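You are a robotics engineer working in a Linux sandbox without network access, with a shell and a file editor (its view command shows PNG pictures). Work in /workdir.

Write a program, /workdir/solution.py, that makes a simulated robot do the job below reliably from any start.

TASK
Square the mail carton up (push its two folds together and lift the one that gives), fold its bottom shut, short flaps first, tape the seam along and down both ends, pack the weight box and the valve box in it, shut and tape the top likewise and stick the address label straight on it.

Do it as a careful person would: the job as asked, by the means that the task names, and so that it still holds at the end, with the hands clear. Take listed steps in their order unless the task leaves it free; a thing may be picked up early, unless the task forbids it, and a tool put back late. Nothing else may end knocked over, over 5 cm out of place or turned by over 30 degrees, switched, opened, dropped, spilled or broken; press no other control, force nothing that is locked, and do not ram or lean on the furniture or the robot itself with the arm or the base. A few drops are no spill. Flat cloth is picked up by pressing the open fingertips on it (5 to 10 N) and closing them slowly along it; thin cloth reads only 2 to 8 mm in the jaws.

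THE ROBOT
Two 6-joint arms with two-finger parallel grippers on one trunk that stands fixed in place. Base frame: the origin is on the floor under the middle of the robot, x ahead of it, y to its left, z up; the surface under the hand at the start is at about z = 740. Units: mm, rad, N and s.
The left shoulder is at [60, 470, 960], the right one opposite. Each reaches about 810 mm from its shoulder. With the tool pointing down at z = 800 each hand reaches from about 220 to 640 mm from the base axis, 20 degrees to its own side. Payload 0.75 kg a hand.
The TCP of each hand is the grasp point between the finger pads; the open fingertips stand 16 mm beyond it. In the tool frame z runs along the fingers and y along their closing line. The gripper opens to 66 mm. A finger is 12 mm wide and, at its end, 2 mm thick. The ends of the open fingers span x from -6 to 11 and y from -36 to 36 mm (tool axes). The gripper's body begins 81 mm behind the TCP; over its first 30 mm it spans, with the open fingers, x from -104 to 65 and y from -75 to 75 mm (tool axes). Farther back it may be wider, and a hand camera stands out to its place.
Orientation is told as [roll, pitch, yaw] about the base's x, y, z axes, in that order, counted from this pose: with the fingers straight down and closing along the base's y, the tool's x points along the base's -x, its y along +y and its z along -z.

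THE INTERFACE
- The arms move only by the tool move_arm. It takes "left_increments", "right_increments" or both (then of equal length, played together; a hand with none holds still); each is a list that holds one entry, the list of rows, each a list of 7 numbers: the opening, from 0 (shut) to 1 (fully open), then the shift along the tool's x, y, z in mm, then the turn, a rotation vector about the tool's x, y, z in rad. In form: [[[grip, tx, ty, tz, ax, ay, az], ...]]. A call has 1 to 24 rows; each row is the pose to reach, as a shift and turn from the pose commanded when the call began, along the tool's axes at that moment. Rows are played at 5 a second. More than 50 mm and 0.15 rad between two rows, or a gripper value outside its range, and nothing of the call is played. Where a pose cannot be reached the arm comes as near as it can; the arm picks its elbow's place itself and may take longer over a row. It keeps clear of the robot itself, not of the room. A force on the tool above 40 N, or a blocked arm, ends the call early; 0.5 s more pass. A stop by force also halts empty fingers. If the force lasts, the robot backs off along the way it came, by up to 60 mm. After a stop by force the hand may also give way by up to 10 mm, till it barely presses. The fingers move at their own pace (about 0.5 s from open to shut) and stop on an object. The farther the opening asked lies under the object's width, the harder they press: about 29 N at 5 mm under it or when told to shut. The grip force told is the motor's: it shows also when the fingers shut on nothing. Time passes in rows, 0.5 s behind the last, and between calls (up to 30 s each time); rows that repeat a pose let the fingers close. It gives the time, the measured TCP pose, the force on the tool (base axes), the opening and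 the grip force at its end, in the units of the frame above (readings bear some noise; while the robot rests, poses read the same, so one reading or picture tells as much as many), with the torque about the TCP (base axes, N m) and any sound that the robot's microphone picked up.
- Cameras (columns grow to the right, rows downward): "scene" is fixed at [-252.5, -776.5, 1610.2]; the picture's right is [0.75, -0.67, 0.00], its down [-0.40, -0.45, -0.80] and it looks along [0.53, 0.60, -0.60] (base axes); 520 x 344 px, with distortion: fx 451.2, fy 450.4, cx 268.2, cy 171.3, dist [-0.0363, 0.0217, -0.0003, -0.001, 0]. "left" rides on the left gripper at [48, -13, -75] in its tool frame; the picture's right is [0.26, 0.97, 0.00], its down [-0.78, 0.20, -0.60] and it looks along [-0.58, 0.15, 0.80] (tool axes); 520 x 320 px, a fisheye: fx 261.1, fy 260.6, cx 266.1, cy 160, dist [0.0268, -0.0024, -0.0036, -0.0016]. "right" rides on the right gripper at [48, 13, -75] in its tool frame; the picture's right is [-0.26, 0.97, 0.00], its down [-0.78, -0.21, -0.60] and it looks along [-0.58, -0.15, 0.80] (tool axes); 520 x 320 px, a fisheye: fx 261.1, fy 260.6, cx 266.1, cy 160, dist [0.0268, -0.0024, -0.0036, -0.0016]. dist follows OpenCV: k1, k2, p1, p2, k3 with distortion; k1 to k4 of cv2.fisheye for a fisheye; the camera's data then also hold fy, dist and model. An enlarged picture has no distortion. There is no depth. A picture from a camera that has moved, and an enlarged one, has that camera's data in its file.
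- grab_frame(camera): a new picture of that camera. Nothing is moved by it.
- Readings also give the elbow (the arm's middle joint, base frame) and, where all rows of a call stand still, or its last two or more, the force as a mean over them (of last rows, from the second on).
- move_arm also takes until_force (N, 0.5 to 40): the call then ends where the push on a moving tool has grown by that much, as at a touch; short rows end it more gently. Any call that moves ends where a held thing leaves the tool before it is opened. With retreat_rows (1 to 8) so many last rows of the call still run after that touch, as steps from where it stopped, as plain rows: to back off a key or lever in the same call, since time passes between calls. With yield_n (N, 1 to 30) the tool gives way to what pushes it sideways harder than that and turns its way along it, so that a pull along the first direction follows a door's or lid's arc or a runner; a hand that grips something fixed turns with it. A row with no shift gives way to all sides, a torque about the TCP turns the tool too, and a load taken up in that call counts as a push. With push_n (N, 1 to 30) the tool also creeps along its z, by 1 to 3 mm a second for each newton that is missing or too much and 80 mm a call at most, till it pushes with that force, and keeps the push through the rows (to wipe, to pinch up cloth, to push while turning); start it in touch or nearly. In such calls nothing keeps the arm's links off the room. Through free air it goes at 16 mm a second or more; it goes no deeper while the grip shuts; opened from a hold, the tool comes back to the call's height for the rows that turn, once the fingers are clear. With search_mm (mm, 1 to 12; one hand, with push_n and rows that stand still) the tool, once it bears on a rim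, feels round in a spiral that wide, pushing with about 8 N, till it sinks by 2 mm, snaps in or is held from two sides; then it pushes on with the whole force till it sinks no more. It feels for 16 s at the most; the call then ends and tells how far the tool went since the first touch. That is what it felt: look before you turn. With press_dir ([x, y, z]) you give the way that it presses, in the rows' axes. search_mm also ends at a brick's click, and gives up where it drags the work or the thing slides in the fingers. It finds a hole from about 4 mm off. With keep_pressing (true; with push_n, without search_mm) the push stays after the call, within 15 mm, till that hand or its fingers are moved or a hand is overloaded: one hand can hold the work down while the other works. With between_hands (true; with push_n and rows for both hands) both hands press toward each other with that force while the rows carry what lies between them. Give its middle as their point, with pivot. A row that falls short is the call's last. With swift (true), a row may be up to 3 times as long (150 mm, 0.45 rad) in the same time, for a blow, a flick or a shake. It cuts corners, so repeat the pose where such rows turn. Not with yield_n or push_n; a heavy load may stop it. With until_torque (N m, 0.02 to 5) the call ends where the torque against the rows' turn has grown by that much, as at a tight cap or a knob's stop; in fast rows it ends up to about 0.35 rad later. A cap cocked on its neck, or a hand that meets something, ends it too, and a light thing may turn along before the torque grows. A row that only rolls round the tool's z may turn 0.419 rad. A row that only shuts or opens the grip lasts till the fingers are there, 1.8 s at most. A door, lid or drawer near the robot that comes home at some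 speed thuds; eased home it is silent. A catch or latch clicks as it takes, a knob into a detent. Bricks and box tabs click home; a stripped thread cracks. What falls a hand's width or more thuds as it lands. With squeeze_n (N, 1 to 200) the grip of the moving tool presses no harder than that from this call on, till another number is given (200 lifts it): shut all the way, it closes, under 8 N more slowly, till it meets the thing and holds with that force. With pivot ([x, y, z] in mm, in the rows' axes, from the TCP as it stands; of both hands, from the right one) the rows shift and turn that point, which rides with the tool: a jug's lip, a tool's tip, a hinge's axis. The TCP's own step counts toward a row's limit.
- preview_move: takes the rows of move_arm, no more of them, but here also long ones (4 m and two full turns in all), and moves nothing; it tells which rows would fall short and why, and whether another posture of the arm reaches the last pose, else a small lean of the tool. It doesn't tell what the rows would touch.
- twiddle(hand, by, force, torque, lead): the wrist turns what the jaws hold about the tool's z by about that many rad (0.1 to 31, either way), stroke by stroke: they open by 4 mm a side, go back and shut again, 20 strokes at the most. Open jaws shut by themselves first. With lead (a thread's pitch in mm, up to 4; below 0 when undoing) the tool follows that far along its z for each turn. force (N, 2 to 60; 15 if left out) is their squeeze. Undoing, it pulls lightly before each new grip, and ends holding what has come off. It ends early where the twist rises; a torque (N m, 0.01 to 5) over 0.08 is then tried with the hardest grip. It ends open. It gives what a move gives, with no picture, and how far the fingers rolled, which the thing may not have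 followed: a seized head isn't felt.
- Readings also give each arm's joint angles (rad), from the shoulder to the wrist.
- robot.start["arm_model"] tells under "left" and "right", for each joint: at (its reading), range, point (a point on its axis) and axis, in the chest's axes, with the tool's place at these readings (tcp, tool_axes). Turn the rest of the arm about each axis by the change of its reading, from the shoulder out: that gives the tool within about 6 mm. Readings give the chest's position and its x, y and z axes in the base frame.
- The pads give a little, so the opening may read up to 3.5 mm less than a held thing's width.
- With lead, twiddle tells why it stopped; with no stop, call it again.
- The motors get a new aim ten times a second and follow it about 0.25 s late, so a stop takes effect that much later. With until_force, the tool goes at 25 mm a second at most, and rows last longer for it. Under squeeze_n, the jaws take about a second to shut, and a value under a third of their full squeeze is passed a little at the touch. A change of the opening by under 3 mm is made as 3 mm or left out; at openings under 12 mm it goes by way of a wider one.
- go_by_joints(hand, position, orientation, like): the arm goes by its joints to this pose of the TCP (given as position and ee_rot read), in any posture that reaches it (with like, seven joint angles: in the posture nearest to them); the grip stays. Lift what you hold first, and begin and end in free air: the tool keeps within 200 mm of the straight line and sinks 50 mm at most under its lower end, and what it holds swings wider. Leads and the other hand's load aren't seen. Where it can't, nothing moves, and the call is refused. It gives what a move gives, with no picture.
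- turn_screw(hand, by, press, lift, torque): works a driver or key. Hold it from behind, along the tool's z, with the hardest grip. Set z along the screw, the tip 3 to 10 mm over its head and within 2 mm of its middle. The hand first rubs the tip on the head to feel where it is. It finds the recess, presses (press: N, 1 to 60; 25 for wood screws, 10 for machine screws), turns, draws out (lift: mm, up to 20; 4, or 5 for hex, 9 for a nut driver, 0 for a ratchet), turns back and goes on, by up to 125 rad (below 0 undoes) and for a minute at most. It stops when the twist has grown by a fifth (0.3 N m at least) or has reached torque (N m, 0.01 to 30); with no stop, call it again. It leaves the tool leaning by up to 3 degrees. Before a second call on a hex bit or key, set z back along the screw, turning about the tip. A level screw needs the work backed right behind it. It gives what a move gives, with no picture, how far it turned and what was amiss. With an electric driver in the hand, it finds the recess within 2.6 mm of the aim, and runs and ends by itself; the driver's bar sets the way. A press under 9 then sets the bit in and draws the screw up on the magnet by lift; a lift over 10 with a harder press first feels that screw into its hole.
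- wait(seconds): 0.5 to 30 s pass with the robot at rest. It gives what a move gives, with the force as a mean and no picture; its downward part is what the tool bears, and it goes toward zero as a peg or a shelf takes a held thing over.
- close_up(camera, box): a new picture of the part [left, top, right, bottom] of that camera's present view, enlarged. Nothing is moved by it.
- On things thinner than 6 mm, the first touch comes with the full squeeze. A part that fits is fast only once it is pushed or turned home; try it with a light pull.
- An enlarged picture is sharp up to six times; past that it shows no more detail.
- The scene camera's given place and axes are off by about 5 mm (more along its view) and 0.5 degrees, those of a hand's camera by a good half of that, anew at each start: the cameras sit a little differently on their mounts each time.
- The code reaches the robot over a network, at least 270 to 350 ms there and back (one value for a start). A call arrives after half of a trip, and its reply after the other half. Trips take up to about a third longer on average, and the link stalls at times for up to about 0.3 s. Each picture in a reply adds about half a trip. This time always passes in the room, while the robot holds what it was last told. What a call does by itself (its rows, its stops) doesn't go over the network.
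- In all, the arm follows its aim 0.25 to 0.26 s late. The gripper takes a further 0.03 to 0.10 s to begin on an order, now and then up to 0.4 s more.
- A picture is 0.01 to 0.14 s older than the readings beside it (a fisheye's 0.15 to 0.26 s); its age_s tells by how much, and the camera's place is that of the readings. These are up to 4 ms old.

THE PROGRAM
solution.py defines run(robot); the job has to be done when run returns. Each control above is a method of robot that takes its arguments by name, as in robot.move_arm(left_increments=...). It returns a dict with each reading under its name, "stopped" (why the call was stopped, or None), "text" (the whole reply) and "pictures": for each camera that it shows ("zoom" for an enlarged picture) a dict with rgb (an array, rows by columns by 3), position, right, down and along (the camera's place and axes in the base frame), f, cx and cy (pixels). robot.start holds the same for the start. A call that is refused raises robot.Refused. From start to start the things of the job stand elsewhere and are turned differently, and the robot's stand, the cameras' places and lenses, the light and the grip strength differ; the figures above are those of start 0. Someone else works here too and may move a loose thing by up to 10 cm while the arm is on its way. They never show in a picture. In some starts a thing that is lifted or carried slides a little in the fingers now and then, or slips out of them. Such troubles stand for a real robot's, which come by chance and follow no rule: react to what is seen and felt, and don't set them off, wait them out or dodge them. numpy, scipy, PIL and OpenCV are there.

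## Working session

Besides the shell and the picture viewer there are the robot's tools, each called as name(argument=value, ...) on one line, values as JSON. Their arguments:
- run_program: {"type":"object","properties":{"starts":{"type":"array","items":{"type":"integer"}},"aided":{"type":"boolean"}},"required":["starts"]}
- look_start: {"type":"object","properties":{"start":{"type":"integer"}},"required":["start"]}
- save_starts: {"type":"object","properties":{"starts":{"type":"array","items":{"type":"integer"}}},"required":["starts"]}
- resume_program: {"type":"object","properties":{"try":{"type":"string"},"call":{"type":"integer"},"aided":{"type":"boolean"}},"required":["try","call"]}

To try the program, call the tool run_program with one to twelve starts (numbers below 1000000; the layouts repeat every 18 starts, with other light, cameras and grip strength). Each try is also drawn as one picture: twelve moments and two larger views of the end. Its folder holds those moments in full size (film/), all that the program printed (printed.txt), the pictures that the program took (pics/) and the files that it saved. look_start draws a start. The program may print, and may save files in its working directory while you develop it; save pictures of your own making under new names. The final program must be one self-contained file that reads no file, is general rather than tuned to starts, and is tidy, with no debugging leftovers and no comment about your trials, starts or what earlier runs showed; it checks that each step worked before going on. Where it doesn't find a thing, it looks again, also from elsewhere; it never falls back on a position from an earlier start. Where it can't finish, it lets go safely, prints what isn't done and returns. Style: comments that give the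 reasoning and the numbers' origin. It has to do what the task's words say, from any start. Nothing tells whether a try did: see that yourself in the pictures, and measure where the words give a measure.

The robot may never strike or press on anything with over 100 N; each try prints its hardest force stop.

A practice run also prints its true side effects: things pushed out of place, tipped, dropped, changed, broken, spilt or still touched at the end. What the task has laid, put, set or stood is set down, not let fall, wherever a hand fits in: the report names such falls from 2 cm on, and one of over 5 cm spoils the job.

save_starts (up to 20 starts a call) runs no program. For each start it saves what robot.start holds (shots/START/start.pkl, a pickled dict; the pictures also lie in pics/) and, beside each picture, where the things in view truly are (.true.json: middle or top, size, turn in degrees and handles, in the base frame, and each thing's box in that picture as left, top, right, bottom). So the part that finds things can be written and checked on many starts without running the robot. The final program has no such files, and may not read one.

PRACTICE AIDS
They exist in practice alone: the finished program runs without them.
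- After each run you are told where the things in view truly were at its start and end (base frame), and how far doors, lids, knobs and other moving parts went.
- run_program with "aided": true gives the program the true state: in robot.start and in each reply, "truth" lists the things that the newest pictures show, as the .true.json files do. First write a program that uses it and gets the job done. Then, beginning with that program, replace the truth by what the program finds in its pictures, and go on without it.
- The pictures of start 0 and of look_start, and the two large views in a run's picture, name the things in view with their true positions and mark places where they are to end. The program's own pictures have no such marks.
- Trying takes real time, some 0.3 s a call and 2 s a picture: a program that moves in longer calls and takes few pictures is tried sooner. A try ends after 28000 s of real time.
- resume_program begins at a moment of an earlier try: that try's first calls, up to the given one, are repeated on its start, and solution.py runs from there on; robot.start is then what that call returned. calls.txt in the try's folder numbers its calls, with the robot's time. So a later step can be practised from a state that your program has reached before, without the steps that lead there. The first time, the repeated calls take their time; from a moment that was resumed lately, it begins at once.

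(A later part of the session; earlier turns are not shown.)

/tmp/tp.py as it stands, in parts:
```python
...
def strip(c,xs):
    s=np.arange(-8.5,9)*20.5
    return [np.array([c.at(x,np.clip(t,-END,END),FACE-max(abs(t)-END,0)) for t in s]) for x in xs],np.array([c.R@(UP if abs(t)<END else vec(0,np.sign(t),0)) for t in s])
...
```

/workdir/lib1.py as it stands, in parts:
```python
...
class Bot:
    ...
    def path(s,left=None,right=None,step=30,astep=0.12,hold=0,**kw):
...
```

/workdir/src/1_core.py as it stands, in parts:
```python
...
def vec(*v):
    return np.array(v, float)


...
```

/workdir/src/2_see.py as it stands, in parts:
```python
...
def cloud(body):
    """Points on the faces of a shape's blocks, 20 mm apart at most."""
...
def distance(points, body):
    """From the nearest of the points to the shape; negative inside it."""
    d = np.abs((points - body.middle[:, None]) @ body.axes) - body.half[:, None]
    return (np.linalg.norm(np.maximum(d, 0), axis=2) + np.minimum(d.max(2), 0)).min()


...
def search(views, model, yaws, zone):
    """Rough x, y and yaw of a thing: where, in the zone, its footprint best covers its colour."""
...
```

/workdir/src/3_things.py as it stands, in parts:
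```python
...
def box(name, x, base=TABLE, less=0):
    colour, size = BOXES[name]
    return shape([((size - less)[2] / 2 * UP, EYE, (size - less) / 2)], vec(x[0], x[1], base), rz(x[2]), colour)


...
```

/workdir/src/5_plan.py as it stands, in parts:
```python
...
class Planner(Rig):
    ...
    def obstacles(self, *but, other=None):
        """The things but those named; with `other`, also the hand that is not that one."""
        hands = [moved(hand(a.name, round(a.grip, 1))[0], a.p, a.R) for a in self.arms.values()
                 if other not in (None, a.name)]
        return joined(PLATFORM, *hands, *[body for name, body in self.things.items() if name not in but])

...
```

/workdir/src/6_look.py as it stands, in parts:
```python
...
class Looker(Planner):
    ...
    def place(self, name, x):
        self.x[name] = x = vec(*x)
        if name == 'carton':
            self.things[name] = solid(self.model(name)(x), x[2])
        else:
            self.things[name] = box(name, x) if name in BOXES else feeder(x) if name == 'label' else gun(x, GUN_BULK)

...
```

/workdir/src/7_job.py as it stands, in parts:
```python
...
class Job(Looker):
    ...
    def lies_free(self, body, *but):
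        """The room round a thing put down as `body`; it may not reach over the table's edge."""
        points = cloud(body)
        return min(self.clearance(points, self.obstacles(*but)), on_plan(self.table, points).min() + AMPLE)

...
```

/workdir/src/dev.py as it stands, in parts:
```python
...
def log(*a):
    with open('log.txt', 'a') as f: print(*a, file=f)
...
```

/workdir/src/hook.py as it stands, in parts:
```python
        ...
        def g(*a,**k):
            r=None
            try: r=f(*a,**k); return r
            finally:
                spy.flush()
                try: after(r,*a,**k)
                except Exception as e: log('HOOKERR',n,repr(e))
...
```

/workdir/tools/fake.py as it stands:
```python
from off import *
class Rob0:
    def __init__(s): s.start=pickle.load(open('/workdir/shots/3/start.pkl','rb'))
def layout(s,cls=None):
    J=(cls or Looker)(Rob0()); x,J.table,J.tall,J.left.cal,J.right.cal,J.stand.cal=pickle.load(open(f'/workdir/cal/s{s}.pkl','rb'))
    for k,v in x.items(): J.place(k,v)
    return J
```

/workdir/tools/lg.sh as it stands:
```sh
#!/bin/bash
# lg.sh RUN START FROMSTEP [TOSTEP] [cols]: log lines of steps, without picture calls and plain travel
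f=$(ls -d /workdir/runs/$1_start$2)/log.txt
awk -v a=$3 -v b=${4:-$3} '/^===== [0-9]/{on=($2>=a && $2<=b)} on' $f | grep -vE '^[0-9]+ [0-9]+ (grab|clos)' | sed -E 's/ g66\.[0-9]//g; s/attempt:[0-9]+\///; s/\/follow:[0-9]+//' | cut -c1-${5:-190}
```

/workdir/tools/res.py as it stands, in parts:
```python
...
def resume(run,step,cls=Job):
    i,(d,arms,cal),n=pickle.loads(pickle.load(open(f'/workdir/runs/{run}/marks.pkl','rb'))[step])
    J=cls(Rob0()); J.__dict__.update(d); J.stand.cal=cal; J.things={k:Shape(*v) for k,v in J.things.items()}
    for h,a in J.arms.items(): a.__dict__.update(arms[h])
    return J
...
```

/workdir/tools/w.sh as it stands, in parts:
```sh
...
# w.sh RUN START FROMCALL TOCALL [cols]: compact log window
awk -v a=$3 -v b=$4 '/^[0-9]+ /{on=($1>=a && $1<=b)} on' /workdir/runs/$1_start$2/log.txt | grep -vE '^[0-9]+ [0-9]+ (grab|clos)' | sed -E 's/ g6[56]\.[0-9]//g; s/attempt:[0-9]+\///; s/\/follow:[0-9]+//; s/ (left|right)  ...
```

```bash
cd /workdir; bash tools/lg.sh 080 18 3 4 210 | head -90
```

```text
===== 3 square the carton up cpu 12
78 178 square_up:265/close_in:44 l[345 98 884] e[0 0 1] F[-6 7 -1] g38.6 | C[361, -46, 742] y5 t0 bb0 bt0 fb0 ft0 lb0 lt0 lw2
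79 181 square_up:265/close_in:44 r[380 -328 890] e[-1 -1 -3] F[2 -2 3] | C[361, -46, 742] y5 t0 bb0 bt0 ft0 lb0 lt0 lw2 rb-0 rt-0
@ look carton [357 -49 5 2] err [-4.1 -2.9 -0.4] n609 w0.01 s0.3 | C[361, -46, 742] y5 t0 bb0 bt0 fb0 ft0 lb0 lt0 lw2 rb-0
84 186 square_up:265/close_in:47 l[345 98 772] e[0 -1 -1] F[2 -2 3] g38.6 r[380 -327 781] e[0 0 -2] F[6 2 -5]
85 187 square_up:265/close_in:47 r[381 -328 783] e[0 0 0] F[-2 0 -5]
@ look carton [357 -49 5 2] err [-4.3 -3. -0.3] n465 w0.05 s0.4 | C[361, -46, 742] y5 t0 bb0 bt0 fb0 ft0 lb0 lt0 lw2 rb-0 rt-0
89 190 square_up:267 l[345 98 772] e[0 1 -1] F[-4 6 2] g38.6 r[381 -328 783] e[-1 1 0] F[-1 0 -3]
90 192 square_up:267 l[346 88 757] e[1 -1 1] F[-6 8 4] g38.6 r[382 -324 775] e[1 1 0] F[-5 -1 3]
91 193 square_up:268 r[381 -326 774] e[0 0 -1] F[3 1 2]
92 195 square_up:269 l[348 65 757] e[1 0 1] F[-5 8 3] g38.6 | C[361, -60, 742] y5 t0 bb0 bt0 fb0 ft0 lb0 lt0 lw2 rb-0 rt-0
93 197 square_up:269 r[385 -319 773] e[6 -20 -2] F[-8 -27 9] | C[363, -57, 742] y5 t0 bb0 bt0 fb0 ft0 lb0 lt0 lw2 rb-0 rt-0
94 200 square_up:271 l[350 69 757] e[2 5 0] F[2 2 4] g38.1 r[383 -305 835] e[5 -16 -1] F[-3 -17 -2] | C[363, -56, 742] y5 t0 bb0 bt0 fb0 ft0 lb0 lt0 lw24 rb-0 rt-0
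95 206 square_up:271 l[364 33 757] e[0 0 0] F[-1 1 3] g38.4 r[378 -207 938] e[0 0 0] F[2 1 7] g65.8 STOPPED stopped in row 23 (left hand): the force on the tool passed its limit at 40 N (the reading | K[375 -10
@ TROUBLE an arm was stopped on its way ['square_up:271', 'follow:31', 'move:-1239', 'play:-1274', 'go_on:-1268']
96 211 recover:564 l[352 63 766] e[5 1 9] F[-5 10 6] g40.6 r[381 -301 834] e[2 -13 -2] F[4 -10 7] | C[366, -52, 742] y4 t0 bb0 bt0 fb0 ft0 lb0 lt0 lw23 rb-0 rt-0
97 217 recover:564 l[345 99 771] e[0 1 -3] F[5 -6 -5] g40.9 r[378 -329 781] e[-3 -2 -2] F[8 1 -4] | C[360, -30, 742] y4 t0 bb0 bt0 fb0 ft0 lb0 lt0 lw3 rb-0 rt-0
98 218 recover:569/back_out:538 r[376 -335 789] e[-2 -3 -3] F[7 2 -5]
99 219 recover:569/back_out:538 l[343 102 779] e[-1 2 -2] F[5 -7 -6] g40.9
100 222 recover:576/rest:39 l[325 415 1050] e[-1 -3 1] F[8 -2 3] g65.8 | C[360, -30, 742] y4 t0 bb0 bt0 fb0 ft0 lb0 lw3 rb-0 rt-0
101 225 recover:576/rest:39 r[329 -562 1048] e[0 -3 -2] F[-1 0 -4] | C[360, -30, 742] y4 t0 rb-0
102 229 square_up:257 l[200 -23 1001] e[-2 0 -3] F[-3 16 -4] g65.8 | C[360, -30, 742] y4 t0 bb0 bt0 fb0 ft0 lb0 lt0 lw3 rb-0
103 233 square_up:257 r[270 -310 1002] e[0 -3 -2] F[6 4 3] | C[360, -30, 742] y4 t0 bb0 bt0 fb0 lb0 lt0 lw3 rb-0 rt-0
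@ look carton [357 -32 4 3] unseen n803 w0.00 s0.3 | bb0 bt0 fb0 ft0 lb0 lt0 lw3 rb-0 rt-0
107 239 square_up:265/close_in:44 l[345 114 882] e[-2 0 -2] F[7 -7 -1] g38.6
108 243 square_up:265/close_in:44 r[375 -315 889] e[-3 -3 -2] F[1 1 4]
@ look carton [357 -32 4 3] err [-3.2 -2.5 0. ] n614 w0.01 s0.3 | C[360, -30, 742] y4 t0 bb0 bt0 fb0 ft0 lb0 lt0 lw3 rb-0
113 248 square_up:265/close_in:47 l[346 117 770] e[-1 2 -3] F[1 0 4] g38.6 r[378 -312 779] e[0 -1 -2] F[-1 -2 -5]
114 249 square_up:265/close_in:47 l[347 113 773] e[1 -1 0] F[-1 0 -4] g38.6 r[379 -312 782] e[1 0 1] F[1 0 -5]
@ look carton [357 -32 4 3] err [-3.4 -2.3 0.1] n502 w0.07 s0.4 | C[360, -30, 742] y4 t0 bb0 bt0 fb0 ft0 lb0 lt0 lw3 rb-0 rt-0
118 252 square_up:267 l[347 111 775] e[1 -3 1] F[3 -2 -5] g38.6 r[378 -312 782] e[0 0 1] F[-4 -1 -3]
119 253 square_up:267 l[346 105 757] e[-1 -1 1] F[-8 11 12] g38.9 r[378 -310 773] e[0 -1 0] F[-7 -3 3]
120 256 square_up:269 l[348 81 757] e[-1 -1 1] F[-6 8 4] g38.6 | C[359, -44, 742] y4 t0 bb0 bt0 fb0 ft0 lb0 lt0 lw4 rb-0 rt-0
121 258 square_up:269 r[380 -304 769] e[4 -22 -4] F[-5 -26 4] FAR q[22 23 122 31 32 -7] now[20 23 123 29 31 -7] right joints allow a turn about the tool's z of: [3.142, -2.967] stops so far: 1, the hardest at 4
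122 261 square_up:271 l[349 84 757] e[0 4 1] F[1 5 11] g38.1 r[379 -283 839] e[4 -11 3] F[-2 -10 -2] | C[361, -42, 742] y4 t0 bb0 bt0 fb0 ft0 lb0 lt0 lw29 rb-0 rt-0
123 266 square_up:271 l[359 21 757] e[6 3 3] F[-5 11 10] g38.9 r[370 -207 928] e[-1 -3 -1] F[-6 -6 -1] | K[367 -111 834] y1 t2 bb0 bt0 fb0 ft0 lb0 lt0 lw92 rb-0 rt-0
124 268 square_up:277 r[370 -196 923] e[0 -5 -1] F[-6 -9 1] | K[367 -105 832] y2 t2 bb0 bt0 fb0 ft1 lb0 lt0 lw97 rb-0 rt-0
125 271 square_up:278 l[349 67 848] e[0 -2 0] F[0 1 -6] g38.6 | C[356, -24, 744] y4 t1 bb0 bt0 fb1 ft1 lb0 lt0 lw63 rb-0 rt-0
126 275 square_up:279/rest:39 l[327 412 1050] e[1 -6 1] F[1 -1 -5] g65.8 | C[357, -22, 742] y4 t0 bb0 bt0 fb1 ft1 lb0 lt0 lw32 rb-0 rt-0
127 278 square_up:280 r[361 -94 887] e[-2 -1 -2] F[-7 -7 0]
128 303 wait: square_up:282
129 328 wait: square_up:282
130 332 square_up:283 r[369 -207 937] e[-2 -1 1] F[7 6 -1]
131 334 square_up:283 r[374 -258 1009] e[0 -1 0] F[-1 0 -6] | C[357, -22, 742] y4 t0 bb0 bt0 fb1 ft1 lt0 lw32 rb-0 rt-0
132 339 square_up:284 l[185 -47 1005] e[-8 -2 -1] F[-2 14 -4] g65.8 | C[357, -22, 742] y4 t0 bb0 bt0 fb1 lb0 lt0 lw32 rb-0 rt-0
133 343 square_up:284 r[294 -253 1032] e[0 -2 0] F[6 5 2] | C[357, -22, 742] y4 t0 bb0 bt0 fb1 ft1 lb0 lt0 lw32 rb-0 rt-0
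@ look carton [353 -24 4 31] err [-3.9 -1.8 0.3] n808 w0.00 s0.3 | C[357, -22, 742] y4 t0 bb0 bt0 fb1 lb0 lt0 lw32 rb-0 rt-0
@ TROUBLE the carton did not stay square ['square_up:284', 'check:-1504']
137 346 recover:569/back_out:538 r[293 -257 1041] e[0 -3 -1] F[0 0 -5]
138 347 recover:569/back_out:538 l[178 -50 1013] e[-7 -2 -2] F[-3 15 -6] g65.8
139 352 recover:576/rest:39 l[327 412 1051] e[1 -6 2] F[6 -1 3] g65.8
140 356 recover:576/rest:39 r[329 -560 1051] e[0 0 1] F[8 -3 3] | C[357, -22, 742] y4 t0 bb0 rb-0
141 359 square_up:257 l[308 83 1032] e[-5 -4 -2] F[-5 8 -3] g65.8 | C[357, -22, 742] y4 t0 bb0 bt0 fb1 lb0 lt0 lw32 rb-0
142 365 square_up:257 r[169 -124 1035] e[-2 -2 -1] F[-2 -8 -2] | C[357, -22, 742] y4 t0 bb0 bt0 fb1 lb0 lt0 lw32 rb-0 rt-0
@ look carton [353 -23 4 31] err [-4.1 -0.8 0.5] n751 w0.00 s0.3 | C[357, -22, 742] y4 t0 bb0 bt0 fb1 ft1 lb0 lt0 lw32 rb-0
146 370 square_up:265/close_in:44 l[340 122 884] e[-1 -3 1] F[7 -7 0] g38.9
147 374 square_up:265/close_in:44 r[373 -276 985] e[-1 0 0] F[8 4 1] | C[357, -22, 742] y4 t0 bb0 bt0 fb1 ft1 lb0 lt0 lw32 rb-0 rt-0
@ look carton [353 -24 4 31] err [-3.8 -1.9 0.3] n476 w0.01 s0.3 | C[357, -22, 742] y4 t0 bb0 bt0 fb1 ft1 lb0 lt0 lw32 rb-0 rt-0
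@ look carton [353 -25 4 31] err [-4.3 -3. 0.4] n461 w0.06 s0.4 | C[357, -22, 742] y4 t0 bb0 bt0 fb1 ft1 lb0 lt0 lw32 rb-0 rt-0
155 381 square_up:267 l[342 121 772] e[0 -1 -1] F[-3 4 3] g38.9 r[375 -279 875] e[1 -1 -1] F[6 3 -3]
156 383 square_up:267 l[341 114 757] e[-1 -1 3] F[-9 14 13] g39.2 r[373 -275 867] e[-1 0 0] F[2 0 4]
157 384 square_up:268 r[373 -275 865] e[-1 0 -1] F[-6 -3 0]
158 385 square_up:268 r[375 -276 867] e[1 -1 0] F[0 -1 -6]
159 387 square_up:269 l[345 95 757] e[1 2 1] F[-6 13 12] g38.6 | C[358, -33, 742] y4 t0 bb0 bt0 fb1 ft1 lb0 lt0 lw30 rb-0 rt-0
160 389 square_up:269 r[372 -249 856] e[0 0 -1] F[-6 -4 2]
161 390 square_up:271 l[345 94 757] e[1 2 1] F[-6 14 10] g38.9 r[372 -249 856] e[0 1 -1] F[-7 -4 1]
@ TROUBLE the fold did not give ['square_up:274', 'check:-1504']
162 395 recover:564 l[342 123 772] e[0 -1 0] F[5 -6 -4] g38.9 r[376 -276 875] e[1 0 0] F[-3 -2 1] | C[358, -34, 742] y4 t0 bb0 bt0 fb1 ft1 lb0 lt0 lw30 rb-0 rt-0
163 396 recover:569/back_out:538 r[376 -278 885] e[0 -1 0] F[-2 0 -5]
164 398 recover:569/back_out:538 l[339 131 820] e[-2 0 -2] F[3 -3 -3] g38.9
165 402 recover:576/rest:39 l[328 412 1049] e[2 -6 0] F[1 0 -5] g65.8 | C[358, -34, 742] y4 t0 bb0 bt0 fb1 ft1 lt0 lw30 rb-0 rt-0
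166 405 recover:576/rest:39 r[330 -560 1053] e[1 -1 2] F[0 0 -5] | C[358, -34, 742] y4 t0 bb0 rb-0
167 409 square_up:257 l[227 39 1033] e[-4 -3 -1] F[-5 10 -6] g65.8 | C[358, -34, 742] y4 t0 bb0 bt0 fb1 ft1 lb0 lt0 lw30 rb-0
168 414 square_up:257 r[209 -209 1041] e[2 1 5] F[1 1 4] | C[358, -34, 742] y4 t0 bb0 bt0 fb1 ft1 lb0 lt0 lw30 rb-0 rt-0
@ look carton [354 -35 4 29] err [-3.5 -1. 0.1] n870 w0.00 s0.3 | C[358, -34, 742] y4 t0 bb0 bt0 fb1 ft1 lb0 lt0 lw30 rb-0 rt-0
172 419 square_up:265/close_in:44 l[343 109 884] e[-1 -3 1] F[6 -6 -1] g38.9 | C[358, -34, 742] y4 t0 bb0 bt0 fb1 ft1 lb0 lt0 lw30 rb-0
173 422 square_up:265/close_in:44 r[374 -291 980] e[0 0 0] F[2 1 3] | C[358, -34, 742] y4 t0 bb0 bt0 fb1 ft1 lb0 lt0 lw30 rb-0 rt-0
@ look carton [355 -36 4 29] err [-3.3 -2.3 -0. ] n475 w0.01 s0.3 | C[358, -34, 742] y4 t0 bb0 bt0 fb1 ft1 lb0 lt0 lw30 rb-0 rt-0
@ look carton [355 -37 4 30] err [-3.3 -3.3 -0.2] n412 w0.05 s0.4 | C[358, -34, 742] y4 t0 bb0 bt0 fb1 ft1 lb0 lt0 lw30 rb-0 rt-0
181 429 square_up:267 l[346 110 773] e[2 0 0] F[-6 6 3] g38.9 r[374 -293 872] e[0 0 1] F[7 4 -2]
182 431 square_up:267 l[346 101 757] e[0 -1 3] F[-8 12 11] g39.2 r[373 -291 861] e[0 0 0] F[2 1 4]
183 433 square_up:269 l[348 81 757] e[1 1 1] F[-5 10 7] g38.6 | C[360, -46, 742] y4 t0 bb0 bt0 fb1 ft1 lb0 lt0 lw29 rb-0 rt-0
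184 435 square_up:269 r[371 -266 852] e[-1 -1 0] F[-6 -5 2] | C[360, -47, 742] y4 t0 bb0 bt0 fb1 ft1 lb0 lt0 lw28 rb-0 rt-0
185 437 square_up:271 l[348 80 757] e[1 0 1] F[-5 9 6] g38.6 r[372 -266 852] e[0 -1 -1] F[-6 -4 2]
@ TROUBLE the fold did not give ['square_up:274', 'check:-1504']
186 441 recover:564 l[344 111 773] e[0 -1 1] F[6 -7 -4] g38.9 r[375 -293 870] e[0 -1 1] F[-5 -2 2] | C[360, -48, 742] y4 t0 bb0 bt0 fb1 ft1 lb0 lt0 lw28 rb-0 rt-0
187 442 recover:569/back_out:538 r[376 -297 881] e[1 -3 1] F[-1 1 -6]
188 443 recover:569/back_out:538 l[344 113 783] e[0 -2 0] F[6 -7 -5] g38.9
189 446 recover:576/rest:39 l[324 414 1049] e[-2 -4 0] F[1 -1 -5] g65.8 | C[360, -48, 742] y4 t0 bb0 bt0 fb1 ft1 lt0 lw28 rb-0 rt-0
190 449 recover:576/rest:39 r[331 -562 1050] e[3 -2 0] F[0 0 -5] | C[360, -48, 742] y4 t0 bb0 rb-0 rt-0
```

```bash
cd /workdir; for d in runs/077_* runs/080_*; do echo "$(basename $d)"; awk '/^===== [0-9]/{on=($2==3)} on' $d/log.txt | grep -E 'square_up:(267|269|271|277|2[5-7][0-9]) ' | grep -vE 'grab|clos' | grep -E 'lw(8|9)[0-9]|STOPPED' | head -2 | sed -E 's/ g[0-9.]+//g; s/bb0.*lw/lw/; s/rb-0.*//; s/attempt:[0-9]+\///; s/\/follow:[0-9]+//; s/square_up://' | cut -c1-140; done 2>&1 | paste - - - | cut -c1-260
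```

```text
077_start1	077_start10	077_start13
077_start2	077_start4	077_start6
155 387 278 r[308 -352 1039] e[0 -2 -2] F[6 2 3] | K[420 -235 829] y9 t0 lw92 	077_start9	080_start18
080_start23	080_start25	080_start26
080_start28	080_start29	080_start30
080_start31	080_start32	080_start33
080_start34	080_start35	
```

```bash
cd /workdir; cat > /tmp/sq.py <<'E'
import re,glob,sys
for d in sorted(glob.glob('runs/%s_*'%sys.argv[1]),key=lambda s:int(s.split('start')[1])):
    on=False; L=[]
    for l in open(d+'/log.txt'):
        if l.startswith('====='): on=l.split()[1]=='3'
        elif on and 'grab' not in l and 'clos:' not in l: L.append(l.strip())
    print('##',d[5:])
    for l in L:
        m=re.search(r'square_up:(\d+)',l)
        if m and m.group(1) in sys.argv[2].split(',') and not l.startswith('@'):
            l=re.sub(r' g[\d.]+','',l); l=re.sub(r'\S*square_up:(\d+)\S*',r'\1',l); l=re.sub(r' (bb|bt|fb|ft|lb|lt|rb|rt)-?\d+','',l); l=re.sub(r'FAR.*?(?=STOPPED|\||$)','',l)
            print('  ',l[:150])
E
python3 /tmp/sq.py 080 271,277 | grep -v "^   .*lw2[0-9]" | head -60
```

```text
## 080_start18
   95 206 271 l[364 33 757] e[0 0 0] F[-1 1 3] r[378 -207 938] e[0 0 0] F[2 1 7] STOPPED stopped in row 23 (left hand): the force on the tool passed its 
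   123 266 271 l[359 21 757] e[6 3 3] F[-5 11 10] r[370 -207 928] e[-1 -3 -1] F[-6 -6 -1] | K[367 -111 834] y1 t2 lw92
   124 268 277 r[370 -196 923] e[0 -5 -1] F[-6 -9 1] | K[367 -105 832] y2 t2 lw97
   161 390 271 l[345 94 757] e[1 2 1] F[-6 14 10] r[372 -249 856] e[0 1 -1] F[-7 -4 1]
   185 437 271 l[348 80 757] e[1 0 1] F[-5 9 6] r[372 -266 852] e[0 -1 -1] F[-6 -4 2]
   213 485 271 l[349 66 758] e[1 0 1] F[-4 9 6] r[372 -280 849] e[0 1 0] F[-7 -4 1]
## 080_start23
   94 206 271 l[363 -24 757] e[4 4 2] F[-2 8 8] r[423 -246 937] e[3 -4 8] F[-5 -5 11] | K[398 -154 832] y14 t2 lw91
   95 208 277 r[419 -229 937] e[3 0 12] F[-5 -4 12] | K[396 -146 832] y14 t2 lw97
## 080_start25
   135 264 271 l[409 -9 765] e[10 5 9] F[10 -5 1] r[365 -374 835] e[1 -8 -1] F[-2 -8 -7] | C[394, -119, 760] y-6 t9 lw2
   136 268 271 l[417 -26 775] e[0 0 0] F[-2 3 4] r[375 -354 915] e[0 0 0] F[3 0 2] STOPPED stopped in row 17 (left hand): the force on the tool passed it
   169 329 271 l[417 -80 757] e[14 10 2] F[-4 18 8] r[388 -316 938] e[7 -4 9] F[-6 -5 14] | K[401 -220 832] y-7 t2 lw88
   170 330 277 r[389 -299 938] e[7 -1 14] F[-8 -4 18] | K[402 -212 833] y-7 t2 lw95
## 080_start26
   96 230 271 l[398 -93 760] e[0 2 3] F[4 -3 3] r[552 -444 840] e[4 -27 4] F[16 -14 -2] | C[444, -208, 762] y24 t10 lw2
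   97 236 271 l[403 -97 756] e[3 3 1] F[6 -5 -6] r[504 -322 937] e[2 -3 9] F[9 -1 6] | K[459 -228 828] y25 t0 lw85
   98 238 271 l[404 -101 760] e[4 0 6] F[3 -2 -3] r[496 -304 938] e[1 -2 9] F[11 0 5] | K[456 -222 829] y25 t0 lw93
   99 239 277 r[492 -296 937] e[3 -5 12] F[10 -2 8] | K[455 -218 829] y25 t0 lw97
## 080_start28
   183 410 271 l[368 -89 756] e[5 2 2] F[0 5 5] r[417 -312 938] e[2 -4 9] F[-1 -2 1] | K[398 -221 832] y13 t2 lw92
   184 412 277 r[414 -295 937] e[2 -1 13] F[0 -2 21] | K[396 -213 833] y13 t2 lw98
## 080_start29
   117 242 271 l[362 -73 756] e[6 3 1] F[-2 10 9] r[421 -293 938] e[3 -3 9] F[0 -2 4] | K[400 -201 832] y16 t2 lw92
   118 244 277 r[417 -277 937] e[3 0 13] F[0 -2 21] | K[398 -193 832] y16 t2 lw98
## 080_start30
   120 248 271 l[454 -29 757] e[12 11 2] F[-5 15 10] r[421 -268 936] e[1 -5 7] F[-7 -5 8] | K[433 -167 832] y-6 t2 lw88
   121 250 277 r[423 -251 937] e[1 -2 12] F[-8 -3 13] | K[434 -159 832] y-6 t2 lw94
## 080_start31
## 080_start32
   120 257 271 l[384 10 756] e[7 7 1] F[1 6 7] r[398 -221 938] e[5 -3 9] F[-6 -6 7] | K[390 -123 832] y3 t2 lw90
   121 259 277 r[397 -206 938] e[5 -1 14] F[-4 -4 12] | K[389 -115 833] y3 t2 lw96
## 080_start33
   120 244 271 l[415 74 756] e[9 7 2] F[-1 11 11] r[415 -159 938] e[3 -4 9] F[-1 -5 9] | K[414 -67 832] y0 t2 lw90
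   121 246 277 r[414 -142 938] e[3 0 14] F[-3 -5 12] | K[414 -59 834] y0 t2 lw96
## 080_start34
   115 234 271 l[396 -21 757] e[0 0 2] F[4 -6 -6] r[498 -245 936] e[1 -5 8] F[6 1 4] | K[454 -155 831] y24 t1 lw85
   116 235 271 l[396 -20 756] e[1 0 2] F[-2 2 6] r[489 -225 937] e[0 -3 8] F[6 0 5] | K[451 -144 832] y24 t2 lw92
   117 237 277 r[483 -211 936] e[0 -1 12] F[2 -1 13] | K[448 -137 832] y24 t2 lw97
## 080_start35
   158 346 271 l[358 -22 756] e[0 0 0] F[0 0 1] r[433 -252 938] e[0 0 0] F[5 1 1] STOPPED stopped in row 23 (left hand): the force on the tool passed its
   190 410 271 l[363 -24 756] e[5 6 2] F[-3 8 12] r[432 -243 938] e[4 -1 9] F[-7 -5 8] | K[400 -156 832] y17 t2 lw91
   191 412 277 r[427 -227 938] e[3 1 13] F[-6 -6 15] | K[398 -148 832] y17 t2 lw96
```

```bash
cd /workdir; python3 /tmp/sq.py 080 267,268,269,271 | grep -A7 -E "start(25|26|34)" | grep -vE "lw[89][0-9]" | cut -c1-150; python3 /tmp/sq.py 080 267,269 | grep -oE "^##.*|l\[[0-9 -]+75[0-9]\] e\[[0-9 -]+\]|l\[[0-9 -]+76[0-9]\] e\[[0-9 -]+\]" | tr '\n' ' ' | sed 's/##/\n/g' | cut -c1-170; grep -n "TABLE =" src/*.py
```

```text
## 080_start25
   127 250 267 l[402 19 773] e[0 1 0] F[8 -8 -5] r[361 -407 784] e[1 0 1] F[-4 0 -1]
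   128 252 267 l[402 9 757] e[1 -1 2] F[-6 7 4] r[364 -403 777] e[4 0 2] F[-2 -1 4]
   129 253 268 r[358 -403 775] e[-2 1 -1] F[0 0 4]
   130 254 268 r[360 -403 774] e[0 0 -1] F[-6 1 4]
   131 256 268 r[359 -404 773] e[-1 0 -2] F[7 0 -6]
   132 257 268 r[359 -403 774] e[-1 1 -1] F[5 0 -6]
   133 259 269 l[400 -14 760] e[1 -1 3] F[-7 10 2] | C[386, -142, 742] y-6 t0 lw2
--
## 080_start26
   89 218 267 l[384 -67 774] e[0 -1 2] F[-7 12 1] r[567 -452 787] e[1 3 4] F[-11 1 1]
   90 220 267 l[388 -74 757] e[0 0 2] F[-8 13 4] r[564 -450 777] e[0 2 2] F[0 -1 2]
   91 221 268 r[565 -452 776] e[1 0 1] F[-10 1 2]
   92 222 268 r[562 -452 773] e[-2 1 -2] F[1 0 3]
   93 223 268 r[564 -452 775] e[0 0 0] F[-10 1 2]
   94 225 269 l[399 -96 760] e[2 0 3] F[-9 16 3] | C[448, -210, 742] y25 t0 lw2
   95 228 269 r[558 -450 778] e[5 -23 3] F[17 -13 -5] | C[446, -210, 743] y24 t1 lw2
--
## 080_start34
   106 215 267 l[389 -4 773] e[1 1 -1] F[-8 10 3] r[567 -393 782] e[0 0 -1] F[-13 -1 1]
   107 217 267 l[391 -12 756] e[0 0 1] F[-7 12 5] r[566 -389 774] e[1 1 -1] F[2 0 3]
   108 218 268 r[565 -390 773] e[-1 1 -2] F[13 0 -4]
   109 219 268 r[565 -390 774] e[0 0 -1] F[14 1 -4]
   110 220 268 r[565 -391 775] e[-1 -1 0] F[13 1 -4]
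   111 221 268 r[566 -390 777] e[1 0 2] F[-10 0 2]
   112 223 269 l[402 -33 756] e[0 1 0] F[-9 13 3] | C[454, -151, 742] y24 t0 lw2

 080_start18 l[346 88 757] e[1 -1 1] l[348 65 757] e[1 0 1] l[346 105 757] e[-1 -1 1] l[348 81 757] e[-1 -1 1] l[341 114 757] e[-1 -1 3] l[345 95 757] e[1 2 1] l[346 101 
 080_start23 l[341 39 757] e[0 0 1] l[347 17 757] e[0 2 1] 
 080_start25 l[402 9 757] e[1 -1 2] l[400 -14 760] e[1 -1 3] l[413 16 757] e[-1 -1 1] l[412 -6 758] e[0 0 1] 
 080_start26 l[388 -74 757] e[0 0 2] l[399 -96 760] e[2 0 3] 
 080_start28 l[348 -25 757] e[1 -1 1] l[354 -47 757] e[1 1 1] 
 080_start29 l[338 -11 756] e[1 -1 0] l[345 -34 757] e[1 0 0] 
 080_start30 l[447 27 758] e[-2 -1 2] l[447 5 759] e[1 2 3] 
 080_start31 
 080_start32 l[373 70 757] e[0 -2 2] l[375 49 757] e[1 0 1] 
 080_start33 l[406 136 757] e[1 0 1] l[408 111 756] e[3 0 0] 
 080_start34 l[391 -12 756] e[0 0 1] l[402 -33 756] e[0 1 0] 
 080_start35 l[332 35 756] e[-1 -1 1] l[341 13 756] e[1 0 0] l[336 35 756] e[-2 0 1] l[345 12 757] e[0 -1 0] 
src/1_core.py:17:TABLE = 740.0
```

```bash
cd /workdir; cat tools/ed.py; sed -n 1,164p src/5_plan.py
```

```text
def sub(p,*pairs):
    p='/workdir/src/'+p; s=open(p).read()
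    for a,b in zip(pairs[::2],pairs[1::2]):
        assert s.count(a)==1,(p,a,s.count(a)); s=s.replace(a,b)
    open(p,'w').write(s)
def between(p,a,b,new):
    p='/workdir/src/'+p; s=open(p).read(); assert s.count(a)==1,(a,s.count(a)); i=s.index(a); j=s.index(b,i+1) if b else len(s)
    open(p,'w').write(s[:i]+new+s[j:])
# ---------------------------------------------------------------------------- the planning

REST = {'left': vec(-0.18, -0.28, 1.9, 0, 1.52, -0.18), 'right': vec(-0.32, -0.25, 1.87, 0, 1.52, -0.32)}
Load = namedtuple('Load', 'name points taken')     # its points in the tool frame, and the aim it was taken at
AMPLE = 20        # mm of room beyond which one plan is as good as another


def slack(q):
    """Room left to a straight elbow in mm, and to the joints' ends and a straight wrist at 150 mm a rad."""
    if q is None:
        return -99
    reach = (UPPER + FOREARM) * (1 - np.cos(max(0, q[2] - CRANK) / 2))
    return min(reach - 1, 150 * min(margin(q) - 0.02, abs(q[4]) - 0.05))


def sampled(aims):
    yield aims[0]
    for a, b in zip(aims, aims[1:]):
        w = turn_of(a.R.T @ b.R)
        n = 1 + int(max(np.linalg.norm(b.p - a.p) / 22, np.linalg.norm(w) / 0.2))
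        for t in np.arange(1, n + 1) / n:
            yield Aim(a.p + (b.p - a.p) * t, a.R @ turn(w * t), b.grip)


def bent_over(way):
    """The way with its passages through a straight wrist made by that joint alone; else a load may be refused."""
    points = way[:1]
    for a, b in zip(way, way[1:]):
        if a[4] * b[4] < 0:
            middle = a + (b - a) * a[4] / (a - b)[4]
            points += [np.r_[middle[:4], 0.25 * np.sign(q[4]), middle[5]] for q in (a, b)]
        points.append(b)
    return points


def aims_of(path, name):
    return [aim for leg in path.values() for aim in leg.get(name, [])]


def best(options, room, cost=lambda option: 0, floor=-np.inf, ample=AMPLE):
    """The option with the most room for its cost, and that room.

    room(option, floor) counts up to `ample`, and may give up once it is under the floor.
    """
    options = sorted(options, key=cost)
    check(options, 'there is no free place')
    top, choice = floor - cost(options[0]), options[0]
    for option in options:
        if top >= ample - cost(option):
            break
        value = min(ample, room(option, top + cost(option))) - cost(option)
        if value > top:
            top, choice = value, option
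    return choice, top + cost(choice)


class Planner(Rig):
    """Knows what stands on the table and keeps the hands clear of it."""

    def __init__(self, robot):
        super().__init__(robot)
        self.things = {}                                   # name: shape
        self.loads = {}                                    # hand: what it holds
        self.table = np.zeros(PLAN.shape[:2])              # how far inside the table's edge a cell is
        self.tall = np.full(PLAN.shape[:2], 999.0)         # how far from the leaflet's easel

    def obstacles(self, *but, other=None):
        """The things but those named; with `other`, also the hand that is not that one."""
        hands = [moved(hand(a.name, round(a.grip, 1))[0], a.p, a.R) for a in self.arms.values()
                 if other not in (None, a.name)]
        return joined(PLATFORM, *hands, *[body for name, body in self.things.items() if name not in but])

    def clearance(self, points, obstacles):
        height = points[:, 2] - TABLE       # the easel is 265 mm tall and leans back by half its height
        easel = np.maximum(on_plan(self.tall, points - np.outer(height, (0.5, 0, 0))), height - 265).min()
        return min(easel, distance(points, obstacles))

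    def rehearse(self, name, aims, obstacles=None, load=None, floor=-np.inf):
        """The least room that a hand has along its aims, and the joints it should begin with."""
        arm, poses = self.arms[name], list(sampled(aims))

        def reach(q, floor):
            room = slack(q)
            for pose in poses[1:]:
                if room <= max(floor, -99):
                    break
                before, q = q, arm.joints(pose, q)
                room = min(room, slack(q) if q is not None and np.abs(q - before).max() < 1.5 else -99)
            return min(room, AMPLE)

        first = arm.joints(poses[0])
        if first is None:
            return -99, None
        flipped = arm.joints(poses[0], first * (1, 1, 1, 1, -1, 1) - np.pi * np.sign(first) * (0, 0, 0, 1, 0, 1))
        first, room = best((first, flipped), lambda q, top: reach(q, max(top, floor)))
        for pose in poses if obstacles else ():
            if room <= floor:
                break
            points = hand(name, round(pose.grip, 1))[1]
            if load is not None and pose.grip == 0:
                points = np.vstack([points, load])
            room = min(room, self.clearance(pose.p + points @ pose.R.T, obstacles))
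        return room, first

    def judge(self, paths, obstacles, floor=-np.inf, load=None):
        """The least room on any of the paths; it looks at reach first, which is quicker."""
        room = AMPLE
        for against, path, name in product((None, obstacles), paths, SIDE):
            aims = aims_of(path, name)
            if aims and room > floor:
                room = min(room, self.rehearse(name, aims, against, load, floor)[0])
        return room

    def travel(self, name, goal, grip=None):
        """Swings a hand to an aim or to joint readings by the shortest way that is clear."""
        arm = self.arms[name]
        if isinstance(goal, Aim):
            goal, grip = arm.joints(goal), goal.grip
        check(margin(goal) > 0.02, 'a place is out of reach')
        grip = arm.grip if grip is None else grip
        obstacles = self.obstacles(other=name)
        points = hand(name, round(max(grip, arm.grip), 1))[1]
        if name in self.loads:
            points = np.vstack([points, self.loads[name].points])

        def room(q):
            p, R = arm.pose(q)
            placed = p + points @ R.T
            return min(self.clearance(placed, obstacles), placed[:, 2].min() - TABLE, 2 * AMPLE)

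        def raised(q):
            p, R = arm.pose(q)
            home = unit((arm.shoulder - p) * (1, 1, 0))
            ups = [arm.joints(Aim(p + up * UP + back * home, R), q) for up, back in ((70, 0), (60, 70), (170, 70))]
            return [[]] + [[up] for up in ups if margin(up) > 0.1 and np.abs(up - q).max() < 1.2]

        ends = room(arm.q), room(goal)

        def score(way, floor):
            value = AMPLE
            for a, b in zip(way, way[1:]):
                n = 2 + int(np.abs((b - a) * (3, 3, 3, 1, 1, 1)).max() / 0.2)
                for q in np.linspace(a, b, n)[1:]:
                    # The room asked for grows with the distance from either end, which may be tight.
                    wanted = min(2 * AMPLE, *[e + 40 * np.abs(q - end).max() for e, end in zip(ends, (arm.q, goal))])
                    value = min(value, AMPLE + room(q) - wanted)
                    if value <= floor:
                        return value
            return value

        ways = [bent_over([arm.q, *a, *via, *b, goal])
                for a, via, b in product(raised(arm.q), ([], [REST[name]]), raised(goal))]
        self.swing(name, best(ways, score, lambda way: np.abs(np.diff(way, axis=0)).max(1).sum())[0][1:], grip)

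    def approach(self, path, *names):
        """Brings the hands to their first aims of a path, in wrist postures that last through it."""
        for name in names or SIDE:
            aims = aims_of(path, name)
            if aims:
                room, q = self.rehearse(name, aims)
                check(room > -6, 'a place is out of reach')
                self.travel(name, q, aims[0].grip)
```

```bash
cd /workdir; grep -n "def gun_lifting" -B22 -A22 src/4_paths.py; sed -n '/def outlook/,/def lies_inside/p' src/6_look.py; cat tools/res.py
```

```text
272-            'near': {'right': [at(x, TABLE + 28, 1)]},
273-            'grip': {'right': [at(x, TABLE, 1)]},
274-            'lift': {'right': [at(x, TABLE + 20)]},
275-            'carry': {'right': [at(x, TABLE + 60), at(beside, OVER_FLAPS), at(inside, OVER_FLAPS)]},
276-            'lower': {'right': [at(inside, base + 18)]},
277-            'down': {'right': [at(inside, base - 1)]},
278-            'off': {'right': [at(inside, base - 1, 1), at(inside, OVER_FLAPS, 1)]}}
279-
280-
281-# The gun is too heavy to hold level by friction. It is picked with the hand upright and then let
282-# pivot in the jaws until its handle rests against the housing; GUN_HELD is how it then sits:
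283-# the tilt between hand and gun, and the TCP's x, y and z in the gun's frame.
284-GUN_PICK = vec(0, -42, -17.6, 2)
285-GUN_HELD = vec(0.87, -52.8, -17.9, -9.8)
286-
287-
288-def gun_in_hand(held):
289-    """The gun's origin and axes in the tool frame."""
290-    R = (ry(-held[0]) @ rx(np.pi)).T
291-    return -R @ held[1:4], R
292-
293-
294:def gun_lifting(x):
295-    def at(up, grip, tilt=0):
296-        return {'right': [Place(x, GUN_Z + up).aim(GUN_PICK[1:], ry(-tilt) @ rx(np.pi), grip, tip=ZERO)]}
297-
298-    return {'above': at(110, 0.9), 'near': at(35, 0.9), 'grip': at(0, 0.9),
299-            'lift': chained(at(25, 0), at(60, 0, 0.25), at(100, 0, 0.5), at(150, 0, 0.75))}
300-
301-
302-def taping(carton, held, force, tipped=0.9):
303-    """Rolls tape up the near end wall, along the seam and down the far one, 60 mm on each wall.
304-
305-    Tape takes only where the roller presses with over 4 N. The roller would catch on the edges,
306-    so it is lifted round them and pressed on only once it has landed. The gun leans as the arm's
307-    reach allows; on the far wall it must be `tipped` by 0.9 or more to keep its blade clear.
308-    Halfway, when the tape holds the flaps, the left hand makes way and pins the carton beside the seam.
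309-    """
310-    origin, axes = gun_in_hand(held)
311-    wall, top = END + ROLLER_R, FACE + ROLLER_R
312-
313-    def roller(y, z, lean, push_y=0, push_z=0):
314-        R = rx(-lean) @ np.array([[0, 0, -1], [0, -1, 0], [-1, 0, 0]])
315-        push = vec(0, push_y, push_z + 2)         # the gun's weight comes to 2 N at the roller
316-        give = 3 * (push @ R[:, 1]) * R[:, 1] + 0.3 * push       # mm a newton, of the jaws and of the card
    def outlook(self, name, point, away):
        """Brings a hand's camera to look down at a point from `away` mm; each new try, from elsewhere."""
        arm, lens = self.arms[name], self.first[name]
        bearing = np.arctan2(*(point - arm.shoulder)[1::-1])
        obstacles = self.obstacles(other=name)

        def aim(option):
            R = rz(bearing + option[0]) @ ry(-option[1]) @ DOWN
            return Aim(point - R @ (lens.origin + away * lens.axes[:, 2]), R, 1)

        wanted = 0.5 * np.sin(2.1 * self.tries)
        option, room = best(product(np.arange(-5, 6) * 0.25, (-0.15, 0, 0.15, 0.3, 0.45, 0.6)),
                            lambda option, floor: self.rehearse(name, [aim(option)], obstacles, None, floor)[0],
                            lambda option: 4 * abs(option[0] - wanted) + 6 * abs(option[1]))
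        if room > 5:
            self.travel(name, aim(option))

    def locate(self, name, hands, guesses=()):
        """Fits a thing, about where it was, to new pictures from the hands and the scene camera."""
        x = self.x[name]
        point, radius = bounds(self.model(name)(x))
        self.views = [self.view(hand_name) for hand_name in hands] + [self.close_up(point, radius + 60)]
        spread = np.r_[ANYWHERE, (0.06, 0.1, 0.4, 0.4) if self.height else (0.4,)][:len(x)]
        return find(self.views, self.model(name), [x, *guesses], spread)

    def look(self, name, *hands, stay=()):
        """Finds a thing anew, from outlooks of some hands and from where others `stay`."""
        x = self.x[name]
        point, radius = bounds(self.model(name)(x))
        for hand_name in hands:
            self.outlook(hand_name, point, 200 + radius)
        # Card springs back by more or less than expected, so several angles are tried.
        guesses = {3: [], 4: [np.r_[x[:3], a] for a in (0.035, 0.5, 1, 1.5)],
                   7: [np.r_[x[:5], a, a] for a in (-0.4, 0, 0.9, 1.55)]}[len(x)]
        found = self.locate(name, hands + stay, guesses)
        check(sure(found), f'the {name} is not to be seen')
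        self.place(name, found.x)
        return self.x[name]

    def glance(self, name, *hands):
        """A last look from where the hands are, since someone may have moved the thing.

        Such pictures may show little of it, so they count as far as they are sure: against 1.5 mm
        and 1 degree for what was known before.
        """
        x, found = self.x[name], self.locate(name, hands)
        change = found.x - x
        check(found.points > 40 and found.wrong < 0.12, f'the {name} is not to be seen')
        if np.linalg.norm(change[:2]) > 12 or abs(change[2]) > 0.12:
            self.place(name, found.x)
            raise Trouble(f'the {name} has moved')
        self.place(name, x + change / (1 + (found.sigma / np.r_[1.5, 1.5, [0.017] * (len(x) - 2)]) ** 2))
        return self.x[name]

    def lies_inside(self, name):
import sys; sys.path.insert(0,'/workdir/tools')
from fake import *
def resume(run,step,cls=Job):
    i,(d,arms,cal),n=pickle.loads(pickle.load(open(f'/workdir/runs/{run}/marks.pkl','rb'))[step])
    J=cls(Rob0()); J.__dict__.update(d); J.stand.cal=cal; J.things={k:Shape(*v) for k,v in J.things.items()}
    for h,a in J.arms.items(): a.__dict__.update(arms[h])
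    return J
if __name__=='__main__':
    class S(Job):
        def swing(s,name,way,grip):
            print(name,D(s.arms[name].q).round(),[D(q).round() for q in way]); raise SystemExit
    J=resume('073_start10',4,S); print(D(J.right.q).round()); J.stand_up()
```

```bash
cd /workdir; bash tools/lg.sh 080 31 1 1 170 | grep -E "^@|TROUB" | head -20; bash tools/lg.sh 080 34 6 6 170 | grep -E "^@|TROUB" | head -12
```

```text
@ look weight box [331 236 83] err [-5. -1.7 -0.2] n261 w0.01 s0.3 |
@ look weight box [317 292 83] err [-4.1 -1.9 0. ] n192 w0.01 s0.3 |
@ carry weight box {'goal': array([365. , 545.7,   0. ]), 'grasp': Grasp(shift=-45, pitch=0.15, turn=0, lean=0), 'back': 0, 'up': 10} 4.134808113292776
@ TROUBLE the weight box has moved ['clear_boxes:126', 'carry:107', 'take_box:65', 'close_in:48', 'glance:-36']
@ look weight box [317 292 83] err [-4. -1.7 0.2] n244 w0.01 s0.3 |
@ look valve box [218 143 83] err [-4.4 -1.3 -0.3] n233 w0.01 s0.4 |
@ look weight box [317 294 83] err [-3.7 -0.3 -0.1] n247 w0.01 s0.4 |
@ look weight box [317 293 83] err [-4. -1.4 0.1] n287 w0.01 s0.3 |
@ carry weight box {'goal': array([365. , 500.7,   1.6]), 'grasp': Grasp(shift=0, pitch=0.15, turn=3.141592653589793, lean=0), 'back': 0, 'up': 10} 8.993957515616204
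@ look valve box [218 143 83] err [-4.5 -1.5 -0.3] n242 w0.01 s0.4 |
@ TROUBLE there is no free place ['clear_boxes:124', 'route:100', 'best:-305', '<lambda>:100', 'way:95', 'best:-310', 'check:-1504']
@ look valve box [217 143 83] err [-4.7 -1.5 -0.3] n294 w0.01 s0.4 |
@ TROUBLE there is no free place ['clear_boxes:124', 'route:100', 'best:-305', '<lambda>:100', 'way:95', 'best:-310', 'check:-1504']
@ look valve box [217 142 83] err [-4.6 -2.3 -0.4] n267 w0.01 s0.3 |
@ TROUBLE there is no free place ['clear_boxes:124', 'route:100', 'best:-305', '<lambda>:100', 'way:95', 'best:-310', 'check:-1504']
@ look valve box [217 142 83] err [-5. -1.7 -0.4] n238 w0.01 s0.4 |
@ TROUBLE there is no free place ['clear_boxes:124', 'route:100', 'best:-305', '<lambda>:100', 'way:95', 'best:-310', 'check:-1504']
@ look carton [399 -179 28 -2 96 2 -1] err [0.2 2.7 0.2] n613 w0.00 s0.4 | K[399 -182 876] y28 t90 bb-2 bt0 fb-2 ft-0 lb96 lt-0 lw88 rb97 rt0
@ look carton [399 -181 28 -1 96 0 -4] err [-0.1 0.6 0.1] n261 w0.00 s1.4 | K[399 -182 876] y28 t90 bb-2 bt0 fb-2 ft-0 lb96 lt-0 lw88 rb97 rt0
@ look carton [399 -181 27 -1 96 0 -3] err [0.2 0.9 -0. ] n236 w0.00 s1.4 | K[399 -182 876] y28 t90 bb-2 bt0 fb-2 ft-0 lb96 lt-0 lw88 rb97 rt0
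@ look carton [411 -206 28 -1 91 2 -1] err [0.6 2.8 -0.3] n602 w0.00 s0.4 | K[410 -209 876] y29 t90 bb-2 bt0 fb-2 ft-0 lb90 lt-0 lw89 rb93 rt0
@ look carton [410 -208 29 -1 91 -5 -3] err [-0.2 1.3 0.5] n374 w0.00 s0.7 | K[410 -209 876] y29 t90 bb-2 bt0 fb-2 ft-0 lb90 lw89 rb93 rt0
@ look carton [407 -209 30 0 90 107 94] err [-0.2 1.4 0.3] n392 w0.00 s0.5 | K[407 -211 876] y30 t90 bb90 bt1 fb90 ft1 lb93 lw90 rb93 rt0
@ look tape gun [571 -543 -13] err [-0.2 2. 0.4] n348 w0.00 s0.5 |
@ TROUBLE a place is out of reach ['seal:416', 'take_gun:337', 'close_in:44', 'approach:-194', 'travel:-237', 'check:-1504']
@ look carton [419 -178 18 0 90 54 56] err [0.8 2.9 0.4] n663 w0.00 s0.3 | K[418 -181 876] y17 t90 bb53 bt2 fb54 ft1 lb90 lt-0 lw90 rb93 rt0
@ look carton [418 -181 17 1 90 54 53] err [-0.4 0.3 -0.1] n323 w0.00 s1.3 | K[418 -181 876] y17 t90 bb53 bt2 fb54 ft1 lb90 lt-0 lw90 rb93 rt0
@ look carton [418 -181 17 1 90 54 49] err [-0.4 0.3 -0.1] n305 w0.00 s1.4 | K[418 -181 876] y17 t90 bb53 bt2 fb54 ft1 lb90 lt-0 lw90 rb93 rt0
@ look carton [412 -207 28 0 90 95 55] err [0.8 2.6 0.4] n575 w0.00 s0.3 | K[411 -210 876] y28 t90 bb53 bt-0 fb54 ft1 lb89 lt-0 lw90 rb93 rt0
```

```bash
cd /workdir; cat > /tmp/t31.py <<'E'
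import sys; sys.path.insert(0,'/workdir/tools')
from res import *
J=resume('080_start31',1)
print({k:np.round(v,1) for k,v in J.x.items()})
J.place('weight box',vec(368,499,1.57))
left=max(J.x['label'][1]+110,200); print(left)
name='valve box'
for yaw in (0,np.pi/2):
  print('yaw',yaw)
  for x in (235,267,300,332,365,400,430,465,500):
    print(x,' '.join('%3d/%3d'%(J.lies_free(box(name,vec(x,left+y,yaw)),name),distance(cloud(box(name,vec(x,left+y,yaw))),J.obstacles(name))) for y in range(-25,300,30)))
E
python3 /tmp/t31.py; grep -n "^BOXES" -A3 src/3_things.py
```

```text
{'carton': array([409.1,  18. ,  -0.3,   0. ]), 'weight box': array([331.4, 237.6,   1.4]), 'valve box': array([216.9, 144.2,   1.4]), 'label': array([434.2, 235.7,   0.4]), 'tape gun': array([ 332.3, -403. ,    0.3])}
345.66472870343716
yaw 0
235  -1/ -1  -1/ -1  -1/ -1  -1/ -1  -1/ -1  -1/ -1  -1/ -1  -1/ -1  -1/ -1  -4/ -1 -36/ -1
267  31/ 31  31/ 31  31/ 31  18/ 18  18/ 18  18/ 18  18/ 18  18/ 18  18/ 18  -4/ 19 -36/ 31
300  30/ 30  52/ 52  32/ 32   2/  2 -13/-13 -13/-13 -13/-13 -13/-13 -13/-13  -4/  5 -36/ 35
332  12/ 12  40/ 40  32/ 32   2/  2 -13/-13 -13/-13 -13/-13 -13/-13 -13/-13  -4/  5 -36/ 35
365   0/  0  27/ 27  32/ 32   2/  2 -13/-13 -13/-13 -13/-13 -13/-13 -13/-13  -4/  5 -36/ 35
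400 -13/-13  14/ 14  32/ 32   2/  2 -13/-13 -13/-13 -13/-13 -13/-13 -13/-13  -4/  5 -36/ 35
430 -17/-17   3/  3  31/ 31   2/  2 -13/-13 -13/-13 -13/-13 -13/-13 -13/-13  -5/  5 -37/ 35
465 -17/-17   3/  3  31/ 31  14/ 14  14/ 14  14/ 14  14/ 14  14/ 14  14/ 14  -8/ 15 -40/ 38
500 -18/-18   4/  4  32/ 32  49/ 49  49/ 49  49/ 49  49/ 49  34/ 49   8/ 49  -8/ 49 -40/ 60
yaw 1.5707963267948966
235  28/ 28  28/ 28  28/ 28  28/ 28  28/ 28  28/ 28  28/ 28  28/ 28  -4/ 28 -32/ 28 -64/ 28
267  60/ 60  58/ 58  47/ 47  47/ 47  47/ 47  47/ 47  47/ 47  32/ 47  -4/ 47 -32/ 47 -64/ 48
300  53/ 53  36/ 36  14/ 14  14/ 14  14/ 14  14/ 14  14/ 14  14/ 14  -4/ 14 -32/ 14 -64/ 15
332  23/ 23  28/ 28   3/  3 -13/-13 -13/-13 -13/-13 -13/-13 -13/-13 -13/-13 -32/-13 -64/  6
365  -4/ -4  11/ 11   3/  3 -13/-13 -13/-13 -13/-13  -6/ -6 -13/-13 -13/-13 -32/-13 -64/  6
400 -29/-29  -1/ -1   3/  3 -13/-13 -13/-13 -13/-13 -13/-13 -13/-13 -13/-13 -32/-13 -64/  6
430 -35/-35 -12/-12   9/  9   8/  8   8/  8   8/  8   8/  8   8/  8  -4/  8 -32/  8 -64/ 10
465 -35/-35 -19/-19   2/  2  32/ 32  43/ 43  43/ 43  43/ 43  28/ 43  -8/ 43 -35/ 43 -67/ 43
500 -35/-35 -19/-19   2/  2  32/ 32  62/ 62  75/ 78  50/ 78  28/ 78  -8/ 78 -36/ 78 -68/ 78
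65:BOXES = {'weight box': ('blue', vec(120, 55, 36)), 'valve box': ('yellow', vec(110, 52, 40))}
66-
67-
68-def box(name, x, base=TABLE, less=0):
```

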